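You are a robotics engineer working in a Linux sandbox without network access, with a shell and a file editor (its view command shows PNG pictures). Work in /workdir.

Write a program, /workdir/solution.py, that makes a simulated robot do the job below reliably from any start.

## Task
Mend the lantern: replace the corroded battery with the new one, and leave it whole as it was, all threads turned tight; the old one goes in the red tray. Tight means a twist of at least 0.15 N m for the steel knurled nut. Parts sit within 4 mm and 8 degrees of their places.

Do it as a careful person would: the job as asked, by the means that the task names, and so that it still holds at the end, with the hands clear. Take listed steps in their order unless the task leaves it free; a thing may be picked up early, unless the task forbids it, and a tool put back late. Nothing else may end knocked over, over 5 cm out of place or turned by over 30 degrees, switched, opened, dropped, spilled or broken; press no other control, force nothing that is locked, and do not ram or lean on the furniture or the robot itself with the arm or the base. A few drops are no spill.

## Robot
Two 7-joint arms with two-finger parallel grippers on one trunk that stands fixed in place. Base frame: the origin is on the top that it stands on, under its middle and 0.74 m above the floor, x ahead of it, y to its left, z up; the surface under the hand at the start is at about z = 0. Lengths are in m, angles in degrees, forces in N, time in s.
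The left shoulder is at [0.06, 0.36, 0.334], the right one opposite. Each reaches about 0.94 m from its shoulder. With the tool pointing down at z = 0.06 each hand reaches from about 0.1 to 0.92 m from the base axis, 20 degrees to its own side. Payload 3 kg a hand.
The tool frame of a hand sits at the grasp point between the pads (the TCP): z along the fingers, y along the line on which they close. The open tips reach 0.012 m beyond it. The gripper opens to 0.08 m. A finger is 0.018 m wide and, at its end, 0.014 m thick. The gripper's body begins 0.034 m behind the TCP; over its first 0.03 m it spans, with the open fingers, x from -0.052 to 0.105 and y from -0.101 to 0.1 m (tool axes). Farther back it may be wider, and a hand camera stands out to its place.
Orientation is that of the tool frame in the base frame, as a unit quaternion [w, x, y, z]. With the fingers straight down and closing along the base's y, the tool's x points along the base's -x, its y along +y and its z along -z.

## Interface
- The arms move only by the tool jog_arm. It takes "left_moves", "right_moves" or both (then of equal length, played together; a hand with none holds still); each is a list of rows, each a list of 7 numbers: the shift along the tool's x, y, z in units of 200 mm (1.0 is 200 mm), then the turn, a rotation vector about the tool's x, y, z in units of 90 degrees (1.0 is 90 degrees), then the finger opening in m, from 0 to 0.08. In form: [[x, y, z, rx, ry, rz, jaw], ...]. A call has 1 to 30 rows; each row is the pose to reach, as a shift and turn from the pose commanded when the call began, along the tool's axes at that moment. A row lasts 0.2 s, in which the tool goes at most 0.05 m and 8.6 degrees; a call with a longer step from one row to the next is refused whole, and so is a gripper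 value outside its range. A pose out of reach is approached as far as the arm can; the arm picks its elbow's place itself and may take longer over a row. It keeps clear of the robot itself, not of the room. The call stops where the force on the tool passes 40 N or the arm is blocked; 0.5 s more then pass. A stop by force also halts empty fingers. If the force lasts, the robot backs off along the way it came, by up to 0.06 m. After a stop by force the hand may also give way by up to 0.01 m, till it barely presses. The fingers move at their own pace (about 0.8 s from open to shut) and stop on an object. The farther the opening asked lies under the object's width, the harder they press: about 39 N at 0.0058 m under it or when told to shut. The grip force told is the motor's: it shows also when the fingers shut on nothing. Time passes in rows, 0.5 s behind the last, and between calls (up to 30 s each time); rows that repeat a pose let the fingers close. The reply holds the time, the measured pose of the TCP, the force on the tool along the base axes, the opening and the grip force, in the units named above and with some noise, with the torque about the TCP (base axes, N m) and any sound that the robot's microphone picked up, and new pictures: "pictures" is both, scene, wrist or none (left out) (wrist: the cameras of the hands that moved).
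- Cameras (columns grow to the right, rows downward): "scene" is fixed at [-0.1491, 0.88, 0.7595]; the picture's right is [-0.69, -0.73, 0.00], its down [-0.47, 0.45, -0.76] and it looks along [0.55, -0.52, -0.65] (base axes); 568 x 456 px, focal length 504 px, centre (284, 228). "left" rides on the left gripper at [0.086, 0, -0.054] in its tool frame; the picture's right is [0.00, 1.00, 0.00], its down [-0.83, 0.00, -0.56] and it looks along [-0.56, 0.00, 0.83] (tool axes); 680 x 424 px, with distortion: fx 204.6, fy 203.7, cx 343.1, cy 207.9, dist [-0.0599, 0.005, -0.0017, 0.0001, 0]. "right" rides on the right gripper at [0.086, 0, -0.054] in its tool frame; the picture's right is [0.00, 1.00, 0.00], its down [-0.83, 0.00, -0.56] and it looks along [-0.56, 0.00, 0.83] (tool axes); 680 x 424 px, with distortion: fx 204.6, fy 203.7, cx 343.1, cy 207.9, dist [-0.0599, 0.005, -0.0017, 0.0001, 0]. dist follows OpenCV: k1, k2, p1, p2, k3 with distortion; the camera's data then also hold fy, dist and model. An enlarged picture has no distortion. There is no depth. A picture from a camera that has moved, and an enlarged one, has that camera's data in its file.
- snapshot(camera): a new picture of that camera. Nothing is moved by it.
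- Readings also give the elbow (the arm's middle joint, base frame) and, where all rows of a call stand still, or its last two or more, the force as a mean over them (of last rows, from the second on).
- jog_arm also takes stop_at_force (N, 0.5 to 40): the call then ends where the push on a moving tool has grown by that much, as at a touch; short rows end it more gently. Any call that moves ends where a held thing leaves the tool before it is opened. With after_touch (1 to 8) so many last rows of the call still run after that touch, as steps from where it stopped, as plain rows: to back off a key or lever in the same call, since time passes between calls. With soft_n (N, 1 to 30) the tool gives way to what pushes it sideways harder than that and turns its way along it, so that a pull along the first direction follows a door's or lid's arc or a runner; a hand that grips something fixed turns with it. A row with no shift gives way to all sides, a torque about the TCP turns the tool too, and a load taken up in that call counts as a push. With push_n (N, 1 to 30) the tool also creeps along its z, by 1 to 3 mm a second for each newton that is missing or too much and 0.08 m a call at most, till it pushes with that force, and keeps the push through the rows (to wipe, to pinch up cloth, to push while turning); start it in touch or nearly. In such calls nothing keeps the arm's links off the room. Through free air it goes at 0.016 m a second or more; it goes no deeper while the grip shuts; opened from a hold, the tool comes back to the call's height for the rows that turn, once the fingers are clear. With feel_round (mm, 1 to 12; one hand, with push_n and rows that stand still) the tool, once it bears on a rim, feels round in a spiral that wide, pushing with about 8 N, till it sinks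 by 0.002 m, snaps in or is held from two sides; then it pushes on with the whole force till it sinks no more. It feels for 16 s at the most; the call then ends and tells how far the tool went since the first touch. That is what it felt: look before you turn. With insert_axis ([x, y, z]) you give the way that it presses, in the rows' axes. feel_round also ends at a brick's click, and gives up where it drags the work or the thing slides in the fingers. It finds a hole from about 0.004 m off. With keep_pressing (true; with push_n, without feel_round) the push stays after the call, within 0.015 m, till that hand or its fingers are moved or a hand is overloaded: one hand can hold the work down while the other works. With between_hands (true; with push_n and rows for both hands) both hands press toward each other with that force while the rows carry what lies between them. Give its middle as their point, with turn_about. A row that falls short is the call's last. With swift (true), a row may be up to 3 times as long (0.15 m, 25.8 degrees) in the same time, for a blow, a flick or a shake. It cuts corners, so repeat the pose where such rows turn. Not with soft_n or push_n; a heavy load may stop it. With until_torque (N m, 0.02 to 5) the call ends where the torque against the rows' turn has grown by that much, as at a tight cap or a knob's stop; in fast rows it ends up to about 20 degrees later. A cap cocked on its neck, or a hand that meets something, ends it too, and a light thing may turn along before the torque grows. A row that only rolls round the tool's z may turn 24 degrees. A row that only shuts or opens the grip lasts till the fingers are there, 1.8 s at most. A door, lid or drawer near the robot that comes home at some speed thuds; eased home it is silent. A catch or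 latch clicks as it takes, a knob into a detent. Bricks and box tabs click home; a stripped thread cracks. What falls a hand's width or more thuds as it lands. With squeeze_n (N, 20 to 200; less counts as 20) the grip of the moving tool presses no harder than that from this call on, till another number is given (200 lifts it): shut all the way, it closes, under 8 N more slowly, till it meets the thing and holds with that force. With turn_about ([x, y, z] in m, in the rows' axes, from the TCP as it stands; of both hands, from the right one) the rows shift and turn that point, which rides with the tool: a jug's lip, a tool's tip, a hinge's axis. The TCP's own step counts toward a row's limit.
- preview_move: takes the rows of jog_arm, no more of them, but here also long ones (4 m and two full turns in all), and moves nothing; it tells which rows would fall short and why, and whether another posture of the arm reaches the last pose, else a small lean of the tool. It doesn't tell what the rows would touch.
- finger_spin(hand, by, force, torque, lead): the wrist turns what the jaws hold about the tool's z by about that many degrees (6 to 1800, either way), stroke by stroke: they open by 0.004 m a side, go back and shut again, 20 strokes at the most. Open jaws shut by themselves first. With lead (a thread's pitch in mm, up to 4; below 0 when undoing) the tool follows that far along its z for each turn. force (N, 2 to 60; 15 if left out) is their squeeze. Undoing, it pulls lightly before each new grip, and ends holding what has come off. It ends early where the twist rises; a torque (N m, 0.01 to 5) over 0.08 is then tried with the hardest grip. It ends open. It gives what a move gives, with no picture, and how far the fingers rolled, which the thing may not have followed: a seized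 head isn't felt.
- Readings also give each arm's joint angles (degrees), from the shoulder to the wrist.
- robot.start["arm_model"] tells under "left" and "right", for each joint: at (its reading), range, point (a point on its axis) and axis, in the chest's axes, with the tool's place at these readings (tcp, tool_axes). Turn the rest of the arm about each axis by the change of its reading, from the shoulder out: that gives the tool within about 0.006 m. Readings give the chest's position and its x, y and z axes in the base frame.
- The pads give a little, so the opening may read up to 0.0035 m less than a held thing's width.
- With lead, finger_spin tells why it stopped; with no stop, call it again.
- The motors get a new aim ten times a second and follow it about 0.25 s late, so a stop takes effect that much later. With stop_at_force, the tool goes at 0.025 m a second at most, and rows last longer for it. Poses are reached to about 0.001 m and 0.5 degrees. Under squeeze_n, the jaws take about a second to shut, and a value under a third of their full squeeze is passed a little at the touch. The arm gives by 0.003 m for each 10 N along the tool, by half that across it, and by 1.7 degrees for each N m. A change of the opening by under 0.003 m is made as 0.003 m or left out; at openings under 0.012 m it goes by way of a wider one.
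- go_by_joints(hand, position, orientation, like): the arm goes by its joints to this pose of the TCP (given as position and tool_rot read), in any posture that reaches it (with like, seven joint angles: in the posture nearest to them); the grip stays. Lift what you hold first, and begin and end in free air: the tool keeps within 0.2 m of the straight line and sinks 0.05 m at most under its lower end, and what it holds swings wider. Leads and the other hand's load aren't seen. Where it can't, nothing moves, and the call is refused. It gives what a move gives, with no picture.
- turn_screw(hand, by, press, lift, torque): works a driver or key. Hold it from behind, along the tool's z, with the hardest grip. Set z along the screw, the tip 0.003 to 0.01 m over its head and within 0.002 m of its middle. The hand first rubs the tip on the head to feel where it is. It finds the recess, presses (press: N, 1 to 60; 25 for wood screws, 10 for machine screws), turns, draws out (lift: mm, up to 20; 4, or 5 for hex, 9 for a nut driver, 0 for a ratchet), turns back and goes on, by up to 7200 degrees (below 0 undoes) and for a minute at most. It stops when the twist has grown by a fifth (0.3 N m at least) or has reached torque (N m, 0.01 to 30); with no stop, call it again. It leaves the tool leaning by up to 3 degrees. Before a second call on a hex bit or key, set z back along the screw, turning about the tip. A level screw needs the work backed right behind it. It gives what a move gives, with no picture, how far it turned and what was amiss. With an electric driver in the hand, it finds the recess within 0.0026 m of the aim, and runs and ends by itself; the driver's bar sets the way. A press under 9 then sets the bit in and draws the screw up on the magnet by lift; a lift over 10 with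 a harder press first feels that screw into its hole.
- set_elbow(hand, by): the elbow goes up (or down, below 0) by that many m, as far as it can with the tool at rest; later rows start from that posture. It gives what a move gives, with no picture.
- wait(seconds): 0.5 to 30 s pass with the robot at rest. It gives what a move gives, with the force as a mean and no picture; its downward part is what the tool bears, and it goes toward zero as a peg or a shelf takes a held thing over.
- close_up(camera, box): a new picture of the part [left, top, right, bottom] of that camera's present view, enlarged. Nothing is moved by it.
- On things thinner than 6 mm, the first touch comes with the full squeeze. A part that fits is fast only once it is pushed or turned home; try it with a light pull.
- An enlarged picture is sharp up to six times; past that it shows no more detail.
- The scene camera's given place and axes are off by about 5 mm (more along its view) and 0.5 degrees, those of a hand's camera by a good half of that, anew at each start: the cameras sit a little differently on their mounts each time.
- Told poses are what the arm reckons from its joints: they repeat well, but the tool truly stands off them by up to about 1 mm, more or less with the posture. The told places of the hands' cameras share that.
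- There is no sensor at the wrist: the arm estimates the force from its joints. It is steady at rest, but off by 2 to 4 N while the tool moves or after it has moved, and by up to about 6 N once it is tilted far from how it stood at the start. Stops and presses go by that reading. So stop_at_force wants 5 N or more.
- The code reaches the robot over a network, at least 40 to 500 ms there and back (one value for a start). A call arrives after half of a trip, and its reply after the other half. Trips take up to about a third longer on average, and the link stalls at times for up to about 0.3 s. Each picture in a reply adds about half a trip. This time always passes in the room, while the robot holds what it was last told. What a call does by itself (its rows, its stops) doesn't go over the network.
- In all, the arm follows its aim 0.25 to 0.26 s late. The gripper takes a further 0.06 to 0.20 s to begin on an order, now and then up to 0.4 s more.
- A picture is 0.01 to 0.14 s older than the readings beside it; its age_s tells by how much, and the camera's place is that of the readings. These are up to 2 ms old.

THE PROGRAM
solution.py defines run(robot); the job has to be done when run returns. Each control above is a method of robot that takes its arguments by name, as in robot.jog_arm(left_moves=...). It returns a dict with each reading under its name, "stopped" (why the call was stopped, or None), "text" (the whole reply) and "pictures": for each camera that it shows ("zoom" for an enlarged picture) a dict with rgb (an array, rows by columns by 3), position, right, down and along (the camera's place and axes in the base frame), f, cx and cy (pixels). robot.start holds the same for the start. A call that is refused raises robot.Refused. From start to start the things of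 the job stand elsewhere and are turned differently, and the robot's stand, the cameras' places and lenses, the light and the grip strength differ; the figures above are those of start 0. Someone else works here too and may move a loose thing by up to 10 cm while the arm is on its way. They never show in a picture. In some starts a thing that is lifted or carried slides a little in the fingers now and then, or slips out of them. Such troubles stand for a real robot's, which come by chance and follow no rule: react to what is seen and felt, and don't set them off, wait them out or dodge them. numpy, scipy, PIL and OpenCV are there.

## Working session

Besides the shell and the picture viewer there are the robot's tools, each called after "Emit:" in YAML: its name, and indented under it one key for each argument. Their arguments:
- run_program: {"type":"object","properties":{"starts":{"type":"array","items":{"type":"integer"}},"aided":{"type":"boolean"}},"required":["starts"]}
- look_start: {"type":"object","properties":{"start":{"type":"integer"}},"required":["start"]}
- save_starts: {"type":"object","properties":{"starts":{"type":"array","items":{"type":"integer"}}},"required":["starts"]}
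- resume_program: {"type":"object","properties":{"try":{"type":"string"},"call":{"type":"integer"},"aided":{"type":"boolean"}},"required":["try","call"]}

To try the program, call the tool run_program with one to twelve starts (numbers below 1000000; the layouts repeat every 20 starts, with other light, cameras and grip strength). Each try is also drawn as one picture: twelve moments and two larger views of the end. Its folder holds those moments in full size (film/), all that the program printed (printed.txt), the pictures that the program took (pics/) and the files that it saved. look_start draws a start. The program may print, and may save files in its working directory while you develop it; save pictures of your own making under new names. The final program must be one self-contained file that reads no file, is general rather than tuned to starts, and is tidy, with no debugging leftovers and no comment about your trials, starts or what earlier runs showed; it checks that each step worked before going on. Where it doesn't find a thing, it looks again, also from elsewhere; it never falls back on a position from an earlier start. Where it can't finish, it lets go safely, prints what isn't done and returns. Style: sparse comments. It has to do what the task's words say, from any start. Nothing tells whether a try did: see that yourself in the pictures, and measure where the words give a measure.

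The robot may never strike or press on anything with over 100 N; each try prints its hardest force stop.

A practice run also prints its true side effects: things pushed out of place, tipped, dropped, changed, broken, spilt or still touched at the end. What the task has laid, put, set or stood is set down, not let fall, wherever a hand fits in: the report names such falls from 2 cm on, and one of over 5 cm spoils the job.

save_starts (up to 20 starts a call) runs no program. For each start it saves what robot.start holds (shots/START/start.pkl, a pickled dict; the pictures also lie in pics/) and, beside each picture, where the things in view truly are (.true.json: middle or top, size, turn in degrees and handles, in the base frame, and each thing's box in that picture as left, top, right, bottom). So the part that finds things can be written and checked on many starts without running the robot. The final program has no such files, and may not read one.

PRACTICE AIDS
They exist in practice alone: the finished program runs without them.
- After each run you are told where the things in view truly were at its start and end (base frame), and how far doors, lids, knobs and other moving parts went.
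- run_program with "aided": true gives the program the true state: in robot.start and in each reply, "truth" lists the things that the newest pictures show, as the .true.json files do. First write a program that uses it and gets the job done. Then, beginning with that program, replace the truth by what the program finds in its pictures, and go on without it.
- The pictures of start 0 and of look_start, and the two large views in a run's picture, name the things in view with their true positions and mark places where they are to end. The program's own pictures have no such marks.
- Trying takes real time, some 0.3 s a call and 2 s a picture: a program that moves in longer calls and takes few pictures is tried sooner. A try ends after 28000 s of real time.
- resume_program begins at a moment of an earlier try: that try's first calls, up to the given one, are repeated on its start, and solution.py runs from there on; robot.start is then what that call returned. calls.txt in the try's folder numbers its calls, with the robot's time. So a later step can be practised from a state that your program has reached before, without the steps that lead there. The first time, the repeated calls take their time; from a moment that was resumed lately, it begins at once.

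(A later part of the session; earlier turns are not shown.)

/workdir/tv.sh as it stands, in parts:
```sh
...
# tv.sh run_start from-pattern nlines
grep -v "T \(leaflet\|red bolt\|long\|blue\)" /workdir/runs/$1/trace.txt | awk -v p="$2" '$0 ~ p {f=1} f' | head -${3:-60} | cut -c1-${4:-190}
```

Emit:
run_program:
  starts: [0,2,4,6,8,9,10,11,12,13,14,15]
  aided: true

```text
start 0: the program ran to its end; ended at 1185 s after 486 calls; force stops 0; side effects: none; picture: runs/020_start0/film.png
truly, at the start (base frame, m): orange lantern middle [0.285, 0.407, 0.074], turned -96.0 degrees; new battery middle [0.262, 0.219, 0.053], turned -92.0 degrees; lantern hood middle [0.308, 0.405, 0.101], turned -96.0 degrees; lantern handle middle [0.308, 0.405, 0.147], turned -96.0 degrees; steel knurled nut middle [0.313, 0.447, 0.138], turned -96.0 degrees; steel knurled nut middle [0.304, 0.362, 0.138], turned -96.0 degrees; scrap tray top [0.312, 0.608, 0.004], turned -81.0 degrees; leaflet middle [0.582, -0.12, 0.133], turned -90.0 degrees; long valve cover middle [0.398, 0.03, 0.007], turned -90.0 degrees; leaflet middle [0.546, 0.417, 0.133], turned -90.0 degrees; red tray middle [0.312, 0.608, 0.015], turned -81.0 degrees; refilled battery middle [0.298, -0.12, 0.058], turned -90.0 degrees; rubber valve cap middle [0.283, 0.002, 0.006], turned -90.0 degrees; rubber valve cap middle [0.283, 0.048, 0.006], turned -90.0 degrees; rubber valve cap middle [0.283, 0.094, 0.006], turned -90.0 degrees
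truly, at the end (base frame, m): orange lantern middle [0.285, 0.408, 0.074], turned -96.0 degrees; lantern hood middle [0.308, 0.405, 0.101], turned -96.0 degrees; lantern handle middle [0.308, 0.405, 0.147], turned -96.0 degrees; steel knurled nut middle [0.313, 0.448, 0.138], turned -77.0 degrees; steel knurled nut middle [0.303, 0.363, 0.138], turned 107.0 degrees; corroded battery middle [0.314, 0.606, 0.057], turned -75.0 degrees; leaflet middle [0.546, 0.417, 0.133], turned -90.0 degrees; leaflet middle [0.582, -0.12, 0.133], turned -90.0 degrees; red bolt carton middle [0.408, 0.284, 0.01], turned -98.0 degrees; red tray middle [0.312, 0.608, 0.015], turned -81.0 degrees; refilled battery middle [0.298, -0.12, 0.058], turned -90.0 degrees; long valve cover middle [0.398, 0.03, 0.007], turned -90.0 degrees; rubber valve cap middle [0.283, 0.002, 0.006], turned -90.0 degrees; rubber valve cap middle [0.283, 0.094, 0.006], turned -90.0 degrees
truly, parts that move: flat brown box inner wall turns from 90 (shut) to 0 (open) degrees: 0 at the start, 0 to 0 on the way, 0 at the end; flat brown box right front ear turns from 90 (shut) to 0 (open) degrees: -0 at the start, -0 to -0 on the way, -0 at the end; flat brown box wall top turns from 90 (shut) to 0 (open) degrees: -0 at the start, -0 to -0 on the way, -0 at the end; flat brown box front wall turns from 90 (shut) to 0 (open) degrees: -0 at the start, -0 to -0 on the way, -0 at the end; flat brown box right side turns from 90 (shut) to 0 (open) degrees: -0 at the start, -0 to -0 on the way, -0 at the end
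!! #211 stopped in row 3 (left hand): the held thing left the tool; 
!! #226 stopped in row 3 (left hand): the held thing left the tool; 
!! #289 stopped in row 4 (left hand): the held thing left the tool; 
t=1185 calls=486

start 2: the program ran to its end; ended at 604 s after 250 calls; force stops 0; side effects: none; picture: runs/020_start2/film.png
truly, at the start (base frame, m): orange lantern middle [0.247, 0.388, 0.074], turned -49.0 degrees; new battery middle [0.257, 0.217, 0.053], turned -125.0 degrees; lantern hood middle [0.265, 0.403, 0.101], turned -49.0 degrees; lantern handle middle [0.265, 0.403, 0.147], turned -49.0 degrees; steel knurled nut middle [0.236, 0.436, 0.138], turned -49.0 degrees; steel knurled nut middle [0.293, 0.371, 0.138], turned -49.0 degrees; scrap tray top [0.225, 0.575, 0.004], turned -121.0 degrees; leaflet middle [0.582, -0.12, 0.133], turned -90.0 degrees; leaflet middle [0.581, 0.401, 0.133], turned -100.0 degrees; long valve cover middle [0.398, 0.03, 0.007], turned -90.0 degrees; red tray middle [0.225, 0.575, 0.015], turned -121.0 degrees
truly, at the end (base frame, m): orange lantern middle [0.348, 0.445, 0.074], turned -71.0 degrees; new battery middle [0.37, 0.453, 0.058], turned -71.0 degrees; contact bridge middle [0.382, 0.188, 0.006], turned -4.0 degrees; lantern hood middle [0.13, 0.05, 0.024], turned -140.0 degrees; lantern handle middle [0.47, 0.679, 0.022], turned 0.0 degrees; steel knurled nut middle [0.42, 0.631, 0.007], turned 159.0 degrees; steel knurled nut middle [0.37, 0.64, 0.007], turned -149.0 degrees; corroded battery middle [0.241, 0.593, 0.057], turned -61.0 degrees; scrap tray top [0.225, 0.575, 0.004], turned -121.0 degrees; leaflet middle [0.582, -0.12, 0.133], turned -90.0 degrees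; refilled battery middle [0.298, -0.12, 0.058], turned -90.0 degrees; long valve cover middle [0.398, 0.03, 0.007], turned -90.0 degrees; rubber valve cap middle [0.283, 0.002, 0.006], turned -90.0 degrees
truly, parts that move: flat brown box inner wall turns from 90 (shut) to 0 (open) degrees: 0 at the start, 0 to 0 on the way, 0 at the end; flat brown box right front ear turns from 90 (shut) to 0 (open) degrees: -0 at the start, -0 to -0 on the way, -0 at the end; flat brown box wall top turns from 90 (shut) to 0 (open) degrees: -0 at the start, -0 to -0 on the way, -0 at the end; flat brown box front wall turns from 90 (shut) to 0 (open) degrees: -0 at the start, -0 to -0 on the way, -0 at the end; flat brown box right side turns from 90 (shut) to 0 (open) degrees: -0 at the start, -0 to -0 on the way, -0 at the end; flat brown box left front ear turns from 90 (shut) to 0 (open) degrees: -0 at the start, -0 to -0 on the way, -0 at the end
!! #222 the contact bridge is not where it was
!! #229 no grip on the contact bridge is in reach
!! #232 no grip on the contact bridge is in reach
!! #235 no grip on the contact bridge is in reach
!! #238 no grip on the contact bridge is in reach
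!! #241 no grip on the contact bridge is in reach
!! #244 no grip on the contact bridge is in reach
!! #247 no grip on the contact bridge is in reach
!! #247 no grip on the contact bridge is in reach
Not done: no grip on the contact bridge is in reach
t=604 calls=250

start 4: the program ran to its end; ended at 990 s after 435 calls; force stops 0; side effects: none; picture: runs/020_start4/film.png
truly, at the start (base frame, m): orange lantern middle [0.289, 0.418, 0.074], turned -99.0 degrees; new battery middle [0.325, 0.298, 0.053], turned -60.0 degrees; lantern hood middle [0.311, 0.415, 0.101], turned -99.0 degrees; lantern handle middle [0.311, 0.415, 0.147], turned -99.0 degrees; steel knurled nut middle [0.318, 0.457, 0.138], turned -99.0 degrees; steel knurled nut middle [0.305, 0.372, 0.138], turned -99.0 degrees; scrap tray top [0.338, 0.589, 0.004], turned -122.0 degrees; red tray middle [0.338, 0.589, 0.015], turned -122.0 degrees; leaflet middle [0.582, -0.12, 0.133], turned -90.0 degrees; leaflet middle [0.613, 0.321, 0.133], turned -89.0 degrees; red bolt carton middle [0.408, 0.284, 0.01], turned -98.0 degrees; long valve cover middle [0.398, 0.03, 0.007], turned -90.0 degrees
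truly, at the end (base frame, m): orange lantern middle [0.291, 0.42, 0.074], turned -99.0 degrees; lantern hood middle [0.312, 0.416, 0.101], turned -99.0 degrees; lantern handle middle [0.313, 0.416, 0.147], turned -99.0 degrees; steel knurled nut middle [0.32, 0.459, 0.138], turned 94.0 degrees; steel knurled nut middle [0.307, 0.374, 0.138], turned 110.0 degrees; corroded battery middle [0.339, 0.587, 0.057], turned -90.0 degrees; scrap tray top [0.338, 0.589, 0.004], turned -122.0 degrees; leaflet middle [0.582, -0.12, 0.133], turned -90.0 degrees; red bolt carton middle [0.408, 0.284, 0.01], turned -98.0 degrees; red tray middle [0.338, 0.589, 0.015], turned -122.0 degrees; leaflet middle [0.629, 0.326, 0.133], turned -92.0 degrees; refilled battery middle [0.298, -0.12, 0.058], turned -90.0 degrees; long valve cover middle [0.398, 0.03, 0.007], turned -90.0 degrees; rubber valve cap middle [0.283, 0.002, 0.006], turned -90.0 degrees
truly, parts that move: flat brown box inner wall turns from 90 (shut) to 0 (open) degrees: 0 at the start, 0 to 0 on the way, 0 at the end; flat brown box right front ear turns from 90 (shut) to 0 (open) degrees: -0 at the start, -0 to -0 on the way, -0 at the end; flat brown box wall top turns from 90 (shut) to 0 (open) degrees: -0 at the start, -0 to -0 on the way, -0 at the end; flat brown box front wall turns from 90 (shut) to 0 (open) degrees: -0 at the start, -0 to -0 on the way, -0 at the end
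t=990 calls=435

start 6: the program ran to its end; ended at 706 s after 274 calls; force stops 0; side effects: none; picture: runs/020_start6/film.png
truly, at the start (base frame, m): orange lantern middle [0.271, 0.425, 0.074], turned -78.0 degrees; new battery middle [0.308, 0.284, 0.053], turned -105.0 degrees; lantern hood middle [0.294, 0.43, 0.101], turned -78.0 degrees; lantern handle middle [0.294, 0.43, 0.147], turned -78.0 degrees; steel knurled nut middle [0.284, 0.472, 0.138], turned -78.0 degrees; steel knurled nut middle [0.303, 0.388, 0.138], turned -78.0 degrees; scrap tray top [0.227, 0.601, 0.004], turned -122.0 degrees; leaflet middle [0.582, -0.12, 0.133], turned -90.0 degrees; leaflet middle [0.584, 0.364, 0.133], turned -80.0 degrees; long valve cover middle [0.398, 0.03, 0.007], turned -90.0 degrees; red tray middle [0.227, 0.601, 0.015], turned -122.0 degrees; refilled battery middle [0.298, -0.12, 0.058], turned -90.0 degrees; red bolt carton middle [0.408, 0.284, 0.01], turned -98.0 degrees
truly, at the end (base frame, m): orange lantern middle [0.347, 0.446, 0.074], turned -70.0 degrees; new battery middle [0.369, 0.454, 0.058], turned -70.0 degrees; contact bridge middle [0.368, 0.454, 0.111], turned -70.0 degrees; lantern hood middle [0.313, 0.176, 0.027], turned -112.0 degrees; lantern handle middle [0.362, 0.182, 0.022], turned -21.0 degrees; steel knurled nut middle [0.456, 0.664, 0.007], turned 88.0 degrees; steel knurled nut middle [0.37, 0.65, 0.007], turned 82.0 degrees; corroded battery middle [0.238, 0.616, 0.057], turned -45.0 degrees; scrap tray top [0.227, 0.601, 0.004], turned -122.0 degrees; leaflet middle [0.582, -0.12, 0.133], turned -90.0 degrees; refilled battery middle [0.298, -0.12, 0.058], turned -90.0 degrees;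 long valve cover middle [0.398, 0.03, 0.007], turned -90.0 degrees; rubber valve cap middle [0.283, 0.002, 0.006], turned -90.0 degrees
truly, parts that move: flat brown box right front ear turns from 90 (shut) to 0 (open) degrees: -0 at the start, -0 to -0 on the way, -0 at the end; flat brown box inner wall turns from 90 (shut) to 0 (open) degrees: 0 at the start, 0 to 0 on the way, 0 at the end; flat brown box wall top turns from 90 (shut) to 0 (open) degrees: -0 at the start, -0 to -0 on the way, -0 at the end; flat brown box front wall turns from 90 (shut) to 0 (open) degrees: -0 at the start, -0 to -0 on the way, -0 at the end; flat brown box right side turns from 90 (shut) to 0 (open) degrees: -0 at the start, -0 to -0 on the way, -0 at the end
!! #81 stopped in row 10 (left hand): the held thing left the tool;
!! #246 stopped in row 11 (left hand): the held thing left the tool;
!! #253 no grip on the hood is in reach
!! #256 no grip on the hood is in reach
!! #259 no grip on the hood is in reach
!! #262 no grip on the hood is in reach
!! #265 no grip on the hood is in reach
!! #268 no grip on the hood is in reach
!! #271 no grip on the hood is in reach
!! #271 no grip on the hood is in reach
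Not done: no grip on the hood is in reach
t=706 calls=274

start 8: the program ran to its end; ended at 966 s after 431 calls; force stops 0; side effects: none; picture: runs/020_start8/film.png
truly, at the start (base frame, m): orange lantern middle [0.296, 0.421, 0.074], turned -79.0 degrees; new battery middle [0.202, 0.277, 0.053], turned -124.0 degrees; lantern hood middle [0.319, 0.426, 0.101], turned -79.0 degrees; lantern handle middle [0.319, 0.426, 0.147], turned -79.0 degrees; steel knurled nut middle [0.311, 0.468, 0.138], turned -79.0 degrees; steel knurled nut middle [0.327, 0.383, 0.138], turned -79.0 degrees; scrap tray top [0.207, 0.607, 0.004], turned -90.0 degrees; leaflet middle [0.582, -0.12, 0.133], turned -90.0 degrees; long valve cover middle [0.398, 0.03, 0.007], turned -90.0 degrees; leaflet middle [0.608, 0.339, 0.133], turned -84.0 degrees; red bolt carton middle [0.408, 0.284, 0.01], turned -98.0 degrees; rubber valve cap middle [0.283, 0.048, 0.006], turned -90.0 degrees; red tray middle [0.207, 0.607, 0.015], turned -90.0 degrees; rubber valve cap middle [0.283, 0.094, 0.006], turned -90.0 degrees; refilled battery middle [0.298, -0.12, 0.058], turned -90.0 degrees; rubber valve cap middle [0.283, 0.002, 0.006], turned -90.0 degrees
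truly, at the end (base frame, m): orange lantern middle [0.295, 0.423, 0.074], turned -79.0 degrees; lantern hood middle [0.318, 0.426, 0.101], turned -79.0 degrees; lantern handle middle [0.317, 0.426, 0.147], turned -79.0 degrees; steel knurled nut middle [0.31, 0.469, 0.138], turned 90.0 degrees; steel knurled nut middle [0.326, 0.385, 0.138], turned 96.0 degrees; corroded battery middle [0.228, 0.616, 0.057], turned -45.0 degrees; scrap tray top [0.207, 0.607, 0.004], turned -90.0 degrees; leaflet middle [0.582, -0.12, 0.133], turned -90.0 degrees; red bolt carton middle [0.408, 0.284, 0.01], turned -98.0 degrees; leaflet middle [0.608, 0.339, 0.133], turned -84.0 degrees; refilled battery middle [0.298, -0.12, 0.058], turned -90.0 degrees; red tray middle [0.207, 0.607, 0.015], turned -90.0 degrees; long valve cover middle [0.398, 0.03, 0.007], turned -90.0 degrees; rubber valve cap middle [0.283, 0.002, 0.006], turned -90.0 degrees
truly, parts that move: flat brown box inner wall turns from 90 (shut) to 0 (open) degrees: 0 at the start, 0 to 0 on the way, 0 at the end; flat brown box right front ear turns from 90 (shut) to 0 (open) degrees: -0 at the start, -0 to -0 on the way, -0 at the end; flat brown box wall top turns from 90 (shut) to 0 (open) degrees: -0 at the start, -0 to -0 on the way, -0 at the end; flat brown box front wall turns from 90 (shut) to 0 (open) degrees: -0 at the start, -0 to -0 on the way, -0 at the end; flat brown box right side turns from 90 (shut) to 0 (open) degrees: -0 at the start, -0 to -0 on the way, -0 at the end
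!! #186 the hood is not where it was
t=966 calls=431

start 9: the program ran to its end; ended at 1060 s after 443 calls; force stops 0; side effects: none; picture: runs/020_start9/film.png
truly, at the start (base frame, m): orange lantern middle [0.265, 0.378, 0.074], turned -107.0 degrees; new battery middle [0.175, 0.246, 0.053], turned -67.0 degrees; lantern hood middle [0.287, 0.371, 0.101], turned -107.0 degrees; lantern handle middle [0.287, 0.371, 0.147], turned -107.0 degrees; steel knurled nut middle [0.3, 0.412, 0.138], turned -107.0 degrees; steel knurled nut middle [0.275, 0.33, 0.138], turned -107.0 degrees; scrap tray top [0.207, 0.583, 0.004], turned -84.0 degrees; leaflet middle [0.582, -0.12, 0.133], turned -90.0 degrees; long valve cover middle [0.398, 0.03, 0.007], turned -90.0 degrees; leaflet middle [0.606, 0.428, 0.133], turned -93.0 degrees; red tray middle [0.207, 0.583, 0.015], turned -84.0 degrees; red bolt carton middle [0.408, 0.284, 0.01], turned -98.0 degrees; refilled battery middle [0.298, -0.12, 0.058], turned -90.0 degrees; rubber valve cap middle [0.283, 0.048, 0.006], turned -90.0 degrees; rubber valve cap middle [0.283, 0.002, 0.006], turned -90.0 degrees; rubber valve cap middle [0.283, 0.094, 0.006], turned -90.0 degrees
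truly, at the end (base frame, m): orange lantern middle [0.266, 0.378, 0.074], turned -106.0 degrees; lantern hood middle [0.289, 0.371, 0.101], turned -107.0 degrees; lantern handle middle [0.288, 0.371, 0.147], turned -107.0 degrees; steel knurled nut middle [0.3, 0.413, 0.138], turned 82.0 degrees; steel knurled nut middle [0.277, 0.33, 0.138], turned 92.0 degrees; corroded battery middle [0.227, 0.603, 0.057], turned -45.0 degrees; scrap tray top [0.207, 0.583, 0.004], turned -84.0 degrees; leaflet middle [0.582, -0.12, 0.133], turned -90.0 degrees; red bolt carton middle [0.408, 0.284, 0.01], turned -98.0 degrees; leaflet middle [0.606, 0.428, 0.133], turned -93.0 degrees; refilled battery middle [0.298, -0.12, 0.058], turned -90.0 degrees; red tray middle [0.207, 0.583, 0.015], turned -84.0 degrees; long valve cover middle [0.398, 0.03, 0.007], turned -90.0 degrees; rubber valve cap middle [0.283, 0.094, 0.006], turned -90.0 degrees; rubber valve cap middle [0.233, 0.094, 0.006], turned -90.0 degrees; rubber valve cap middle [0.283, 0.002, 0.006], turned -90.0 degrees
truly, parts that move: flat brown box inner wall turns from 90 (shut) to 0 (open) degrees: 0 at the start, 0 to 0 on the way, 0 at the end; flat brown box right front ear turns from 90 (shut) to 0 (open) degrees: -0 at the start, -0 to -0 on the way, -0 at the end; flat brown box wall top turns from 90 (shut) to 0 (open) degrees: -0 at the start, -0 to -0 on the way, -0 at the end; flat brown box front wall turns from 90 (shut) to 0 (open) degrees: -0 at the start, -0 to -0 on the way, -0 at the end
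t=1059 calls=443

start 10: the program ran to its end; ended at 590 s after 267 calls; force stops 0; side effects: none; picture: runs/020_start10/film.png
truly, at the start (base frame, m): orange lantern middle [0.261, 0.389, 0.074], turned -69.0 degrees; new battery middle [0.297, 0.268, 0.053], turned -93.0 degrees; lantern hood middle [0.282, 0.397, 0.101], turned -69.0 degrees; lantern handle middle [0.282, 0.397, 0.147], turned -69.0 degrees; steel knurled nut middle [0.267, 0.438, 0.138], turned -69.0 degrees; steel knurled nut middle [0.297, 0.357, 0.138], turned -69.0 degrees; scrap tray top [0.275, 0.571, 0.004], turned -110.0 degrees; leaflet middle [0.582, -0.12, 0.133], turned -90.0 degrees; leaflet middle [0.591, 0.383, 0.133], turned -83.0 degrees; long valve cover middle [0.398, 0.03, 0.007], turned -90.0 degrees; red tray middle [0.275, 0.571, 0.015], turned -110.0 degrees; refilled battery middle [0.298, -0.12, 0.058], turned -90.0 degrees; rubber valve cap middle [0.283, 0.002, 0.006], turned -90.0 degrees; rubber valve cap middle [0.283, 0.048, 0.006], turned -90.0 degrees; rubber valve cap middle [0.283, 0.094, 0.006], turned -90.0 degrees; red bolt carton middle [0.408, 0.284, 0.01], turned -98.0 degrees
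truly, at the end (base frame, m): orange lantern middle [0.351, 0.39, 0.074], turned -74.0 degrees; new battery middle [0.373, 0.397, 0.058], turned -74.0 degrees; contact bridge middle [0.125, -0.017, 0.006], turned -135.0 degrees; lantern hood middle [0.361, 0.17, 0.024], turned -20.0 degrees; lantern handle middle [0.5, 0.66, 0.022], turned -140.0 degrees; steel knurled nut middle [0.42, 0.64, 0.007], turned -175.0 degrees; steel knurled nut middle [0.38, 0.69, 0.007], turned -39.0 degrees; corroded battery middle [0.283, 0.587, 0.057], turned -75.0 degrees; scrap tray top [0.275, 0.571, 0.004], turned -110.0 degrees; leaflet middle [0.582, -0.12, 0.133], turned -90.0 degrees; refilled battery middle [0.298, -0.12, 0.058], turned -90.0 degrees; long valve cover middle [0.398, 0.03, 0.007], turned -90.0 degrees; rubber valve cap middle [0.283, 0.002, 0.006], turned -90.0 degrees
truly, parts that move: flat brown box inner wall turns from 90 (shut) to 0 (open) degrees: 0 at the start, 0 to 0 on the way, 0 at the end; flat brown box right front ear turns from 90 (shut) to 0 (open) degrees: -0 at the start, -0 to -0 on the way, -0 at the end; flat brown box wall top turns from 90 (shut) to 0 (open) degrees: -0 at the start, -0 to -0 on the way, -0 at the end; flat brown box front wall turns from 90 (shut) to 0 (open) degrees: -0 at the start, -0 to -0 on the way, -0 at the end; flat brown box left front ear turns from 90 (shut) to 0 (open) degrees: -0 at the start, -0 to -0 on the way, -0 at the end; flat brown box right side turns from 90 (shut) to 0 (open) degrees: -0 at the start, -0 to -0 on the way, -0 at the end
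!! #175 stopped in row 1 (left hand): the held thing left the tool; 
!! #237 the arm fell short
!! #242 the contact bridge is not where it was
!! #249 no grip on the contact bridge is in reach
!! #252 no grip on the contact bridge is in reach
!! #255 no grip on the contact bridge is in reach
!! #258 no grip on the contact bridge is in reach
!! #261 no grip on the contact bridge is in reach
!! #264 no grip on the contact bridge is in reach
!! #264 no grip on the contact bridge is in reach
Not done: no grip on the contact bridge is in reach
t=590 calls=267

start 11: the program ran to its end; ended at 888 s after 387 calls; force stops 0; side effects: sb cap5 was pushed out of place; picture: runs/020_start11/film.png
truly, at the start (base frame, m): orange lantern middle [0.287, 0.368, 0.074], turned -81.0 degrees; new battery middle [0.252, 0.224, 0.053], turned -111.0 degrees; lantern hood middle [0.309, 0.372, 0.101], turned -81.0 degrees; lantern handle middle [0.309, 0.372, 0.147], turned -81.0 degrees; steel knurled nut middle [0.303, 0.415, 0.138], turned -81.0 degrees; steel knurled nut middle [0.316, 0.33, 0.138], turned -81.0 degrees; scrap tray top [0.324, 0.636, 0.004], turned -121.0 degrees; leaflet middle [0.582, -0.12, 0.133], turned -90.0 degrees; red tray middle [0.324, 0.636, 0.015], turned -121.0 degrees; leaflet middle [0.586, 0.407, 0.133], turned -96.0 degrees; long valve cover middle [0.398, 0.03, 0.007], turned -90.0 degrees; red bolt carton middle [0.408, 0.284, 0.01], turned -98.0 degrees; blue gauge carton middle [0.368, 0.82, 0.01], turned -86.0 degrees; rubber valve cap middle [0.283, 0.094, 0.006], turned -90.0 degrees; rubber valve cap middle [0.283, 0.048, 0.006], turned -90.0 degrees; flat brown box right front ear middle [0.288, 0.821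, 0.002], turned to -0.0 degrees (shut 90.0, open 0.0)
truly, at the end (base frame, m): orange lantern middle [0.366, 0.422, 0.074], turned -106.0 degrees; new battery middle [0.389, 0.416, 0.058], turned -106.0 degrees; contact bridge middle [0.388, 0.416, 0.111], turned -105.0 degrees; lantern hood middle [0.388, 0.416, 0.101], turned -106.0 degrees; lantern handle middle [0.388, 0.416, 0.147], turned -105.0 degrees; steel knurled nut middle [0.256, 0.064, 0.011], turned 159.0 degrees; steel knurled nut middle [0.376, 0.375, 0.138], turned 119.0 degrees; corroded battery middle [0.325, 0.633, 0.057], turned -90.0 degrees; scrap tray top [0.324, 0.636, 0.004], turned -121.0 degrees; rubber valve cap middle [0.246, 0.043, 0.006], turned -91.0 degrees; rubber valve cap middle [0.232, 0.048, 0.006], turned -90.0 degrees; rubber valve cap middle [0.233, 0.094, 0.006], turned -90.0 degrees; rubber valve cap middle [0.283, 0.048, 0.006], turned -90.0 degrees; rubber valve cap middle [0.233, 0.002, 0.006], turned -90.0 degrees; rubber valve cap middle [0.283, 0.002, 0.006], turned -90.0 degrees; refilled battery middle [0.298, -0.12, 0.058], turned -90.0 degrees
truly, parts that move: flat brown box right front ear turns from 90 (shut) to 0 (open) degrees: -0 at the start, -0 to -0 on the way, -0 at the end; flat brown box inner wall turns from 90 (shut) to 0 (open) degrees: 0 at the start, 0 to 0 on the way, 0 at the end; flat brown box wall top turns from 90 (shut) to 0 (open) degrees: -0 at the start, -0 to -0 on the way, -0 at the end; flat brown box front wall turns from 90 (shut) to 0 (open) degrees: -0 at the start, -0 to -0 on the way, -0 at the end
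!! #355 stopped in row 4 (left hand): the held thing left the tool; 
!! #366 the hand met something at the nut
!! #369 no grip on the nut is in reach
!! #372 no grip on the nut is in reach
!! #375 no grip on the nut is in reach
!! #378 no grip on the nut is in reach
!! #381 no grip on the nut is in reach
!! #384 no grip on the nut is in reach
!! #384 no grip on the nut is in reach
Not done: no grip on the nut is in reach
t=888 calls=387

start 12: the program ran to its end; ended at 1039 s after 458 calls; force stops 0; side effects: none; picture: runs/020_start12/film.png
truly, at the start (base frame, m): orange lantern middle [0.298, 0.413, 0.074], turned -79.0 degrees; new battery middle [0.331, 0.223, 0.053], turned -84.0 degrees; lantern hood middle [0.321, 0.417, 0.101], turned -79.0 degrees; lantern handle middle [0.321, 0.417, 0.147], turned -79.0 degrees; steel knurled nut middle [0.313, 0.459, 0.138], turned -79.0 degrees; steel knurled nut middle [0.329, 0.375, 0.138], turned -79.0 degrees; scrap tray top [0.295, 0.578, 0.004], turned -67.0 degrees; leaflet middle [0.549, 0.468, 0.133], turned -91.0 degrees; leaflet middle [0.582, -0.12, 0.133], turned -90.0 degrees; red tray middle [0.295, 0.578, 0.015], turned -67.0 degrees; long valve cover middle [0.398, 0.03, 0.007], turned -90.0 degrees; red bolt carton middle [0.408, 0.284, 0.01], turned -98.0 degrees; rubber valve cap middle [0.283, 0.094, 0.006], turned -90.0 degrees; rubber valve cap middle [0.283, 0.048, 0.006], turned -90.0 degrees; rubber valve cap middle [0.283, 0.002, 0.006], turned -90.0 degrees; refilled battery middle [0.298, -0.12, 0.058], turned -90.0 degrees
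truly, at the end (base frame, m): orange lantern middle [0.299, 0.414, 0.074], turned -80.0 degrees; lantern hood middle [0.321, 0.418, 0.101], turned -80.0 degrees; lantern handle middle [0.321, 0.418, 0.147], turned -79.0 degrees; steel knurled nut middle [0.314, 0.461, 0.138], turned 117.0 degrees; steel knurled nut middle [0.329, 0.376, 0.138], turned 128.0 degrees; corroded battery middle [0.294, 0.575, 0.057], turned -90.0 degrees; leaflet middle [0.549, 0.468, 0.133], turned -91.0 degrees; leaflet middle [0.582, -0.12, 0.133], turned -90.0 degrees; red bolt carton middle [0.408, 0.284, 0.01], turned -98.0 degrees; red tray middle [0.295, 0.578, 0.015], turned -67.0 degrees; refilled battery middle [0.298, -0.12, 0.058], turned -90.0 degrees; long valve cover middle [0.398, 0.03, 0.007], turned -90.0 degrees; rubber valve cap middle [0.283, 0.002, 0.006], turned -90.0 degrees
truly, parts that move: flat brown box inner wall turns from 90 (shut) to 0 (open) degrees: 0 at the start, 0 to 0 on the way, 0 at the end; flat brown box right front ear turns from 90 (shut) to 0 (open) degrees: -0 at the start, -0 to -0 on the way, -0 at the end; flat brown box wall top turns from 90 (shut) to 0 (open) degrees: -0 at the start, -0 to -0 on the way, -0 at the end; flat brown box front wall turns from 90 (shut) to 0 (open) degrees: -0 at the start, -0 to -0 on the way, -0 at the end; flat brown box right side turns from 90 (shut) to 0 (open) degrees: -0 at the start, -0 to -0 on the way, -0 at the end
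t=1039 calls=458

start 13: the program ran to its end; ended at 1077 s after 430 calls; force stops 0; side effects: none; picture: runs/020_start13/film.png
truly, at the start (base frame, m): orange lantern middle [0.286, 0.422, 0.074], turned -92.0 degrees; new battery middle [0.234, 0.224, 0.053], turned -85.0 degrees; lantern hood middle [0.309, 0.422, 0.101], turned -92.0 degrees; lantern handle middle [0.309, 0.422, 0.147], turned -92.0 degrees; steel knurled nut middle [0.31, 0.465, 0.138], turned -92.0 degrees; steel knurled nut middle [0.307, 0.379, 0.138], turned -92.0 degrees; scrap tray top [0.151, 0.612, 0.004], turned -69.0 degrees; leaflet middle [0.582, -0.12, 0.133], turned -90.0 degrees; leaflet middle [0.583, 0.346, 0.133], turned -90.0 degrees; long valve cover middle [0.398, 0.03, 0.007], turned -90.0 degrees; red bolt carton middle [0.408, 0.284, 0.01], turned -98.0 degrees; refilled battery middle [0.298, -0.12, 0.058], turned -90.0 degrees; red tray middle [0.151, 0.612, 0.015], turned -69.0 degrees; rubber valve cap middle [0.283, 0.002, 0.006], turned -90.0 degrees; rubber valve cap middle [0.283, 0.048, 0.006], turned -90.0 degrees; rubber valve cap middle [0.283, 0.094, 0.006], turned -90.0 degrees
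truly, at the end (base frame, m): orange lantern middle [0.285, 0.424, 0.074], turned -92.0 degrees; lantern hood middle [0.307, 0.423, 0.101], turned -92.0 degrees; lantern handle middle [0.307, 0.423, 0.147], turned -92.0 degrees; steel knurled nut middle [0.309, 0.466, 0.138], turned 132.0 degrees; steel knurled nut middle [0.306, 0.38, 0.138], turned 115.0 degrees; corroded battery middle [0.167, 0.639, 0.057], turned -75.0 degrees; scrap tray top [0.151, 0.612, 0.004], turned -69.0 degrees; leaflet middle [0.582, -0.12, 0.133], turned -90.0 degrees; leaflet middle [0.583, 0.346, 0.133], turned -90.0 degrees; red bolt carton middle [0.408, 0.284, 0.01], turned -98.0 degrees; refilled battery middle [0.298, -0.12, 0.058], turned -90.0 degrees; red tray middle [0.151, 0.612, 0.015], turned -69.0 degrees; long valve cover middle [0.398, 0.03, 0.007], turned -90.0 degrees; rubber valve cap middle [0.283, 0.002, 0.006], turned -90.0 degrees
truly, parts that move: flat brown box right front ear turns from 90 (shut) to 0 (open) degrees: -0 at the start, -0 to -0 on the way, -0 at the end; flat brown box inner wall turns from 90 (shut) to 0 (open) degrees: 0 at the start, 0 to 0 on the way, 0 at the end; flat brown box wall top turns from 90 (shut) to 0 (open) degrees: -0 at the start, -0 to -0 on the way, -0 at the end; flat brown box front wall turns from 90 (shut) to 0 (open) degrees: -0 at the start, -0 to -0 on the way, -0 at the end; flat brown box right side turns from 90 (shut) to 0 (open) degrees: -0 at the start, -0 to -0 on the way, -0 at the end
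t=1076 calls=430

start 14: the program ran to its end; ended at 1001 s after 459 calls; force stops 0; side effects: none; picture: runs/020_start14/film.png
truly, at the start (base frame, m): orange lantern middle [0.272, 0.408, 0.074], turned -89.0 degrees; new battery middle [0.196, 0.293, 0.053], turned -72.0 degrees; lantern hood middle [0.295, 0.409, 0.101], turned -89.0 degrees; lantern handle middle [0.295, 0.409, 0.147], turned -89.0 degrees; steel knurled nut middle [0.295, 0.452, 0.138], turned -89.0 degrees; steel knurled nut middle [0.296, 0.366, 0.138], turned -89.0 degrees; scrap tray top [0.187, 0.575, 0.004], turned -71.0 degrees; leaflet middle [0.582, -0.12, 0.133], turned -90.0 degrees; leaflet middle [0.601, 0.381, 0.133], turned -96.0 degrees; long valve cover middle [0.398, 0.03, 0.007], turned -90.0 degrees; red bolt carton middle [0.408, 0.284, 0.01], turned -98.0 degrees; rubber valve cap middle [0.283, 0.094, 0.006], turned -90.0 degrees; rubber valve cap middle [0.283, 0.048, 0.006], turned -90.0 degrees; rubber valve cap middle [0.283, 0.002, 0.006], turned -90.0 degrees; red tray middle [0.187, 0.575, 0.015], turned -71.0 degrees; refilled battery middle [0.298, -0.12, 0.058], turned -90.0 degrees
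truly, at the end (base frame, m): orange lantern middle [0.274, 0.409, 0.074], turned -88.0 degrees; lantern hood middle [0.297, 0.41, 0.101], turned -90.0 degrees; lantern handle middle [0.296, 0.41, 0.147], turned -89.0 degrees; steel knurled nut middle [0.295, 0.452, 0.138], turned 128.0 degrees; steel knurled nut middle [0.298, 0.366, 0.138], turned 108.0 degrees; corroded battery middle [0.197, 0.6, 0.057], turned -63.0 degrees; scrap tray top [0.187, 0.575, 0.004], turned -71.0 degrees; leaflet middle [0.582, -0.12, 0.133], turned -90.0 degrees; red bolt carton middle [0.408, 0.284, 0.01], turned -98.0 degrees; leaflet middle [0.601, 0.381, 0.133], turned -96.0 degrees; red tray middle [0.187, 0.575, 0.015], turned -71.0 degrees; refilled battery middle [0.298, -0.12, 0.058], turned -90.0 degrees; long valve cover middle [0.398, 0.03, 0.007], turned -90.0 degrees; rubber valve cap middle [0.283, 0.002, 0.006], turned -90.0 degrees
truly, parts that move: flat brown box inner wall turns from 90 (shut) to 0 (open) degrees: 0 at the start, 0 to 0 on the way, 0 at the end; flat brown box right front ear turns from 90 (shut) to 0 (open) degrees: -0 at the start, -0 to -0 on the way, -0 at the end; flat brown box wall top turns from 90 (shut) to 0 (open) degrees: -0 at the start, -0 to -0 on the way, -0 at the end
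t=1001 calls=459

start 15: the program ran to its end; ended at 573 s after 238 calls; force stops 1, the hardest at 40 N; side effects: none; picture: runs/020_start15/film.png
truly, at the start (base frame, m): orange lantern middle [0.23, 0.386, 0.074], turned -63.0 degrees; new battery middle [0.21, 0.269, 0.053], turned -88.0 degrees; lantern hood middle [0.251, 0.396, 0.101], turned -63.0 degrees; lantern handle middle [0.251, 0.396, 0.147], turned -63.0 degrees; steel knurled nut middle [0.232, 0.434, 0.138], turned -63.0 degrees; steel knurled nut middle [0.27, 0.358, 0.138], turned -63.0 degrees; scrap tray top [0.302, 0.586, 0.004], turned -119.0 degrees; leaflet middle [0.582, -0.12, 0.133], turned -90.0 degrees; long valve cover middle [0.398, 0.03, 0.007], turned -90.0 degrees; red bolt carton middle [0.408, 0.284, 0.01], turned -98.0 degrees; flat brown box left front ear middle [0.078, 0.821, 0.002], turned to -0.0 degrees (shut 90.0, open 0.0); leaflet middle [0.593, 0.418, 0.133], turned -88.0 degrees; rubber valve cap middle [0.283, 0.094, 0.006], turned -90.0 degrees; rubber valve cap middle [0.283, 0.048, 0.006], turned -90.0 degrees; flat brown box inner wall middle [0.183, 0.77, 0.002], turned to 0.0 degrees (shut 90.0, open 0.0); flat brown box wall top middle [0.183, 0.796, 0.002], turned to -0.0 degrees (shut 90.0, open 0.0)
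truly, at the end (base frame, m): orange lantern middle [0.351, 0.401, 0.074], turned -76.0 degrees; new battery middle [0.41, 0.2, 0.053], turned -180.0 degrees; contact bridge middle [0.12, 0.67, 0.006], turned 40.0 degrees; lantern hood middle [0.141, 0.05, 0.024], turned -140.0 degrees; lantern handle middle [0.421, 0.691, 0.022], turned 0.0 degrees; steel knurled nut middle [0.35, 0.201, 0.007], turned 132.0 degrees; steel knurled nut middle [0.34, 0.15, 0.007], turned 104.0 degrees; corroded battery middle [0.303, 0.583, 0.057], turned -75.0 degrees; scrap tray top [0.302, 0.586, 0.004], turned -119.0 degrees; red bolt carton middle [0.408, 0.284, 0.01], turned -98.0 degrees; long valve cover middle [0.398, 0.03, 0.007], turned -90.0 degrees; rubber valve cap middle [0.283, 0.094, 0.006], turned -90.0 degrees; rubber valve cap middle [0.283, 0.048, 0.006], turned -90.0 degrees; rubber valve cap middle [0.233, 0.094, 0.006], turned -90.0 degrees; rubber valve cap middle [0.283, 0.002, 0.006], turned -90.0 degrees; rubber valve cap middle [0.233, 0.048, 0.006], turned -90.0 degrees
truly, parts that move: flat brown box left front ear turns from 90 (shut) to 0 (open) degrees: -0 at the start, -0 to -0 on the way, -0 at the end; flat brown box inner wall turns from 90 (shut) to 0 (open) degrees: 0 at the start, 0 to 0 on the way, 0 at the end; flat brown box wall top turns from 90 (shut) to 0 (open) degrees: -0 at the start, -0 to -0 on the way, -0 at the end; flat brown box front wall turns from 90 (shut) to 0 (open) degrees: -0 at the start, -0 to -0 on the way, -0 at the end; flat brown box left side turns from 90 (shut) to 0 (open) degrees: -0 at the start, -0 to -0 on the way, -0 at the end; flat brown box right front ear turns from 90 (shut) to 0 (open) degrees: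 -0 at the start, -0 to -0 on the way, -0 at the end; flat brown box right side turns from 90 (shut) to 0 (open) degrees: -0 at the start, -0 to -0 on the way, -0 at the end; flat brown box back wall turns from 90 (shut) to 0 (open) degrees: -0 at the start, -0 to -0 on the way, -0 at the end
!! #92 stopped in row 3 (left hand): the force on the tool passed i
!! #214 the arm fell short
!! #217 the arm fell short
!! #220 the arm fell short
!! #223 the arm fell short
!! #226 the arm fell short
!! #229 the arm fell short
!! #232 the arm fell short
!! #235 the arm fell short
!! #235 the arm fell short
Not done: the arm fell short
!! #238 the arm fell short
The hand is not free: the arm fell short
t=573 calls=238
```

```bash
cd /workdir && cat > tn.sh <<'E'
#!/bin/sh
# tn.sh run_start from to [width]
grep -v "T \(leaflet\|red bolt\|long\|blue\)" /workdir/runs/$1/trace.txt | awk -v a="$2" -v b="$3" '$1 ~ /^#[0-9]+$/ {n=substr($1,2)+0} n>=a && n<=b' | sed "s/stopped in row \([0-9]*\) (left hand): //; s/{'stop_at_force': \([0-9]*\)}/sf\1/; s/ tz [-0-9.]*//; s/the force on the tool changed/touch/" | cut -c1-${4:-170}
E
chmod +x tn.sh; ./tn.sh 020_start2 220 229; grep "T contact\|bridge" runs/020_start2/trace.txt | head -20; echo; ./tn.sh 020_start6 79 90; ./tn.sh 020_start6 241 253
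```

```text
  #220 close_up [127, 91, 510, 330]
      T new battery (0.37, 0.453, 0.058, -71.0, 0)
    fit BODY fit_lantern [ 0.3693  0.4526 -0.    ] yaw -71.2 tilt 0.0 moved [0.  0.1 0. ] -0.0 share 0.91 
    fit BATTERY see [0.3697 0.4526 0.005 ] yaw -71.2 tilt 0.0 moved [0.3 0.1 0. ] -0.0 share 0.97 
REFIT contact bridge t558
PICK_UP contact bridge t558
  #221 t563 jog14  [0.3387, 0.1408, 0.0745] yaw -0.3 tilt 0.4 f [-0.4, -0.1, 2.4] w 0.041  
  #222 close_up [216, 121, 473, 282]
      T contact bridge (0.381, 0.186, 0.006, -4.0, 0)
    fit BRIDGE see [0.3344 0.1443 0.    ] yaw -0.1 tilt 0.0 moved [-5.2  3.4  0. ] 0.0 share 0.15 
!! Trouble the contact bridge is not where it was
RECOVER t563
FREE_HAND t563
  #223 t565 jog1  [0.3388, 0.1409, 0.0747] yaw -0.3 tilt 0.4 f [-0.5, -0.1, 2.3] w 0.041  
  #224 t567 jog2  [0.3388, 0.1409, 0.0747] yaw -0.3 tilt 0.4 f [-0.5, -0.1, 2.3] w 0.049  
  #225 t568 jog5  [0.3378, 0.1409, 0.1146] yaw -0.5 tilt 0.4 f [-0.2, -2.3, -0.7] w 0.049  
FIND contact bridge t568
  #226 t574 jog22  [0.3386, 0.1406, 0.3292] yaw -128.4 tilt 0.1 f [0.9, -1.1, 0.9] w 0.049  
  #227 close_up [120, 0, 560, 275]
      T contact bridge (0.382, 0.188, 0.006, -4.0, 0)
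  #228 t577 jog11  [0.3391, 0.1407, 0.3298] yaw 156.7 tilt 0.1 f [-0.7, -0.1, 0.3] w 0.049  
  #229 close_up [115, 0, 548, 270]
    search BRIDGE (array([0.3812, 0.1882, 0.    ]), np.float64(-4.4)) share 0.96
REFIT contact bridge t577
PICK_UP contact bridge t577
!! Trouble no grip on the contact bridge is in reach
RECOVER t577
FREE_HAND t577
      T contact bridge (0.367, 0.456, 0.111, -76.0, 0)
      T contact bridge (0.368, 0.456, 0.111, -75.0, 0)
      T contact bridge (0.37, 0.453, 0.111, -71.0, 0)
REMOVE contact bridge t441
TAKE_OFF contact bridge t441
      T contact bridge (0.369, 0.453, 0.168, -71.0, 0)
PARK contact bridge t455
      T contact bridge (0.339, 0.141, 0.006, 0.0, 0)
REFIT contact bridge t558
PICK_UP contact bridge t558
      T contact bridge (0.381, 0.186, 0.006, -4.0, 0)
!! Trouble the contact bridge is not where it was
FIND contact bridge t568
      T contact bridge (0.382, 0.188, 0.006, -4.0, 0)
REFIT contact bridge t577
PICK_UP contact bridge t577
!! Trouble no grip on the contact bridge is in reach
REFIT contact bridge t582
PICK_UP contact bridge t582
!! Trouble no grip on the contact bridge is in reach

  #79 t228 jog4  [0.3573, 0.4927, 0.1778] yaw -76.0 tilt 0.2 f [-1.3, 1.4, -0.9] w 0.0209  
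  #80 snapshot 
      T steel knurled nut (0.358, 0.492, 0.169, 137.0, 0)
PARK nut t228
SET_DOWN t228
  #81 t234 jog10  [0.42, 0.6301, 0.0562] yaw -60.1 tilt 0.3 f [-0.1, 0.1, -0.3] w 0.0 STOP the held thing left the tool; heard: thud
!! Trouble the held thing left the tool; the commanded pose is now the measured one
RECOVER t234
FREE_HAND t234
  #82 t235 jog1  [0.4198, 0.6301, 0.0564] yaw -60.1 tilt 0.3 f [-0.2, 0.1, -0.1] w 0.0  
  #83 t236 jog2  [0.4198, 0.6301, 0.0564] yaw -60.1 tilt 0.3 f [-0.3, 0.1, -0.1] w 0.008  
  #84 t238 jog4  [0.4199, 0.6299, 0.0956] yaw -60.1 tilt 0.3 f [-1.5, 1.3, -1.6] w 0.008  
FIND nut t238
  #85 t240 jog7  [0.4204, 0.6298, 0.3301] yaw -53.2 tilt 0.3 f [0.1, 0.6, 0.2] w 0.008  
  #86 close_up [130, 0, 568, 273]
      T steel knurled nut (0.456, 0.664, 0.007, 88.0, 180)
  #87 t244 jog11  [0.4201, 0.6298, 0.3298] yaw -128.3 tilt 0.2 f [-1.5, -0.5, -1.5] w 0.008  
  #88 close_up [119, 0, 558, 273]
    search NUT (array([0.455 , 0.6643, 0.    ]), np.float64(8.5)) share 0.85
REMOVE nut t244
REMOVE nut t244
TAKE_OFF nut t244
  #89 t249 jog10  [0.3775, 0.4084, 0.2073] yaw -76.2 tilt 0.2 f [1.4, 0.4, -0.3] w 0.029  
  #90 close_up [156, 42, 481, 245]
      T contact bridge (0.367, 0.451, 0.111, -76.0, 0)
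    fit LIDDED fit_lantern [ 0.3667  0.4503 -0.    ] yaw -76.2 tilt 0.0 moved [-0.3  0.1  0. ] 0.0 share 0.93 
    fit NUT see [0.3771 0.4087 0.131 ] yaw -76.5 tilt 0.0 moved [0.1 0.1 0. ] -0.3 share 0.94 
  #241 t650 jog1  [0.1399, 0.0501, 0.0846] yaw -139.8 tilt 0.4 f [0.5, 0.0, -0.2] w 0.0796  
  #242 t654 jog12 sf7 [0.1402, 0.0505, 0.0395] yaw -139.8 tilt 0.4 f [0.2, 1.7, -1.4] w 0.0796  
  #243 t656 jog2  [0.1402, 0.0507, 0.0396] yaw -140.2 tilt 0.4 f [0.4, 1.1, -1.4] w 0.058  
  #244 close_up [158, 137, 531, 369]
    fit HOOD sight [0.1394 0.0499 0.0003] yaw -140.1 tilt 0.2 moved [ 0.2  0.1 -0.1] 0.2 share 0.98 
  #245 t659 jog4  [0.1395, 0.0512, 0.0595] yaw -140.2 tilt 0.4 f [0.8, 0.7, -2.6] w 0.057  
PUT_ON hood t659
  #246 t662 jog18  [0.3188, 0.1685, 0.2144] yaw -108.0 tilt 0.2 f [0.5, -1.2, -1.8] w 0.0154 STOP the held thing left the tool; heard: thud
!! Trouble the held thing left the tool; the commanded pose is now the measured one
RECOVER t662
FREE_HAND t662
  #247 t663 jog1  [0.3188, 0.1686, 0.2143] yaw -108.0 tilt 0.2 f [0.1, -1.0, -1.8] w 0.0  
  #248 t665 jog2  [0.3188, 0.1686, 0.2143] yaw -108.0 tilt 0.2 f [0.0, -0.9, -1.8] w 0.008  
  #249 t667 jog5  [0.3185, 0.169, 0.2545] yaw -108.0 tilt 0.2 f [-0.2, 0.7, -0.6] w 0.008  
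FIND hood t667
  #250 t669 jog5  [0.3332, 0.157, 0.3295] yaw -126.7 tilt 0.2 f [-0.4, 0.9, -1.8] w 0.008  
  #251 close_up [106, 0, 544, 273]
      T lantern hood (0.313, 0.176, 0.027, -112.0, 6)
      T lantern handle (0.362, 0.182, 0.022, -21.0, 0)
  #252 t673 jog11  [0.3331, 0.1569, 0.3298] yaw 158.0 tilt 0.2 f [-1.4, 0.7, -1.8] w 0.008  
  #253 close_up [121, 0, 533, 257]
    search HOOD (array([0.3104, 0.1773, 0.    ]), np.float64(68.0)) share 0.67
REFIT hood t673
PICK_UP hood t673
!! Trouble no grip on the hood is in reach
RECOVER t673
FREE_HAND t673
```

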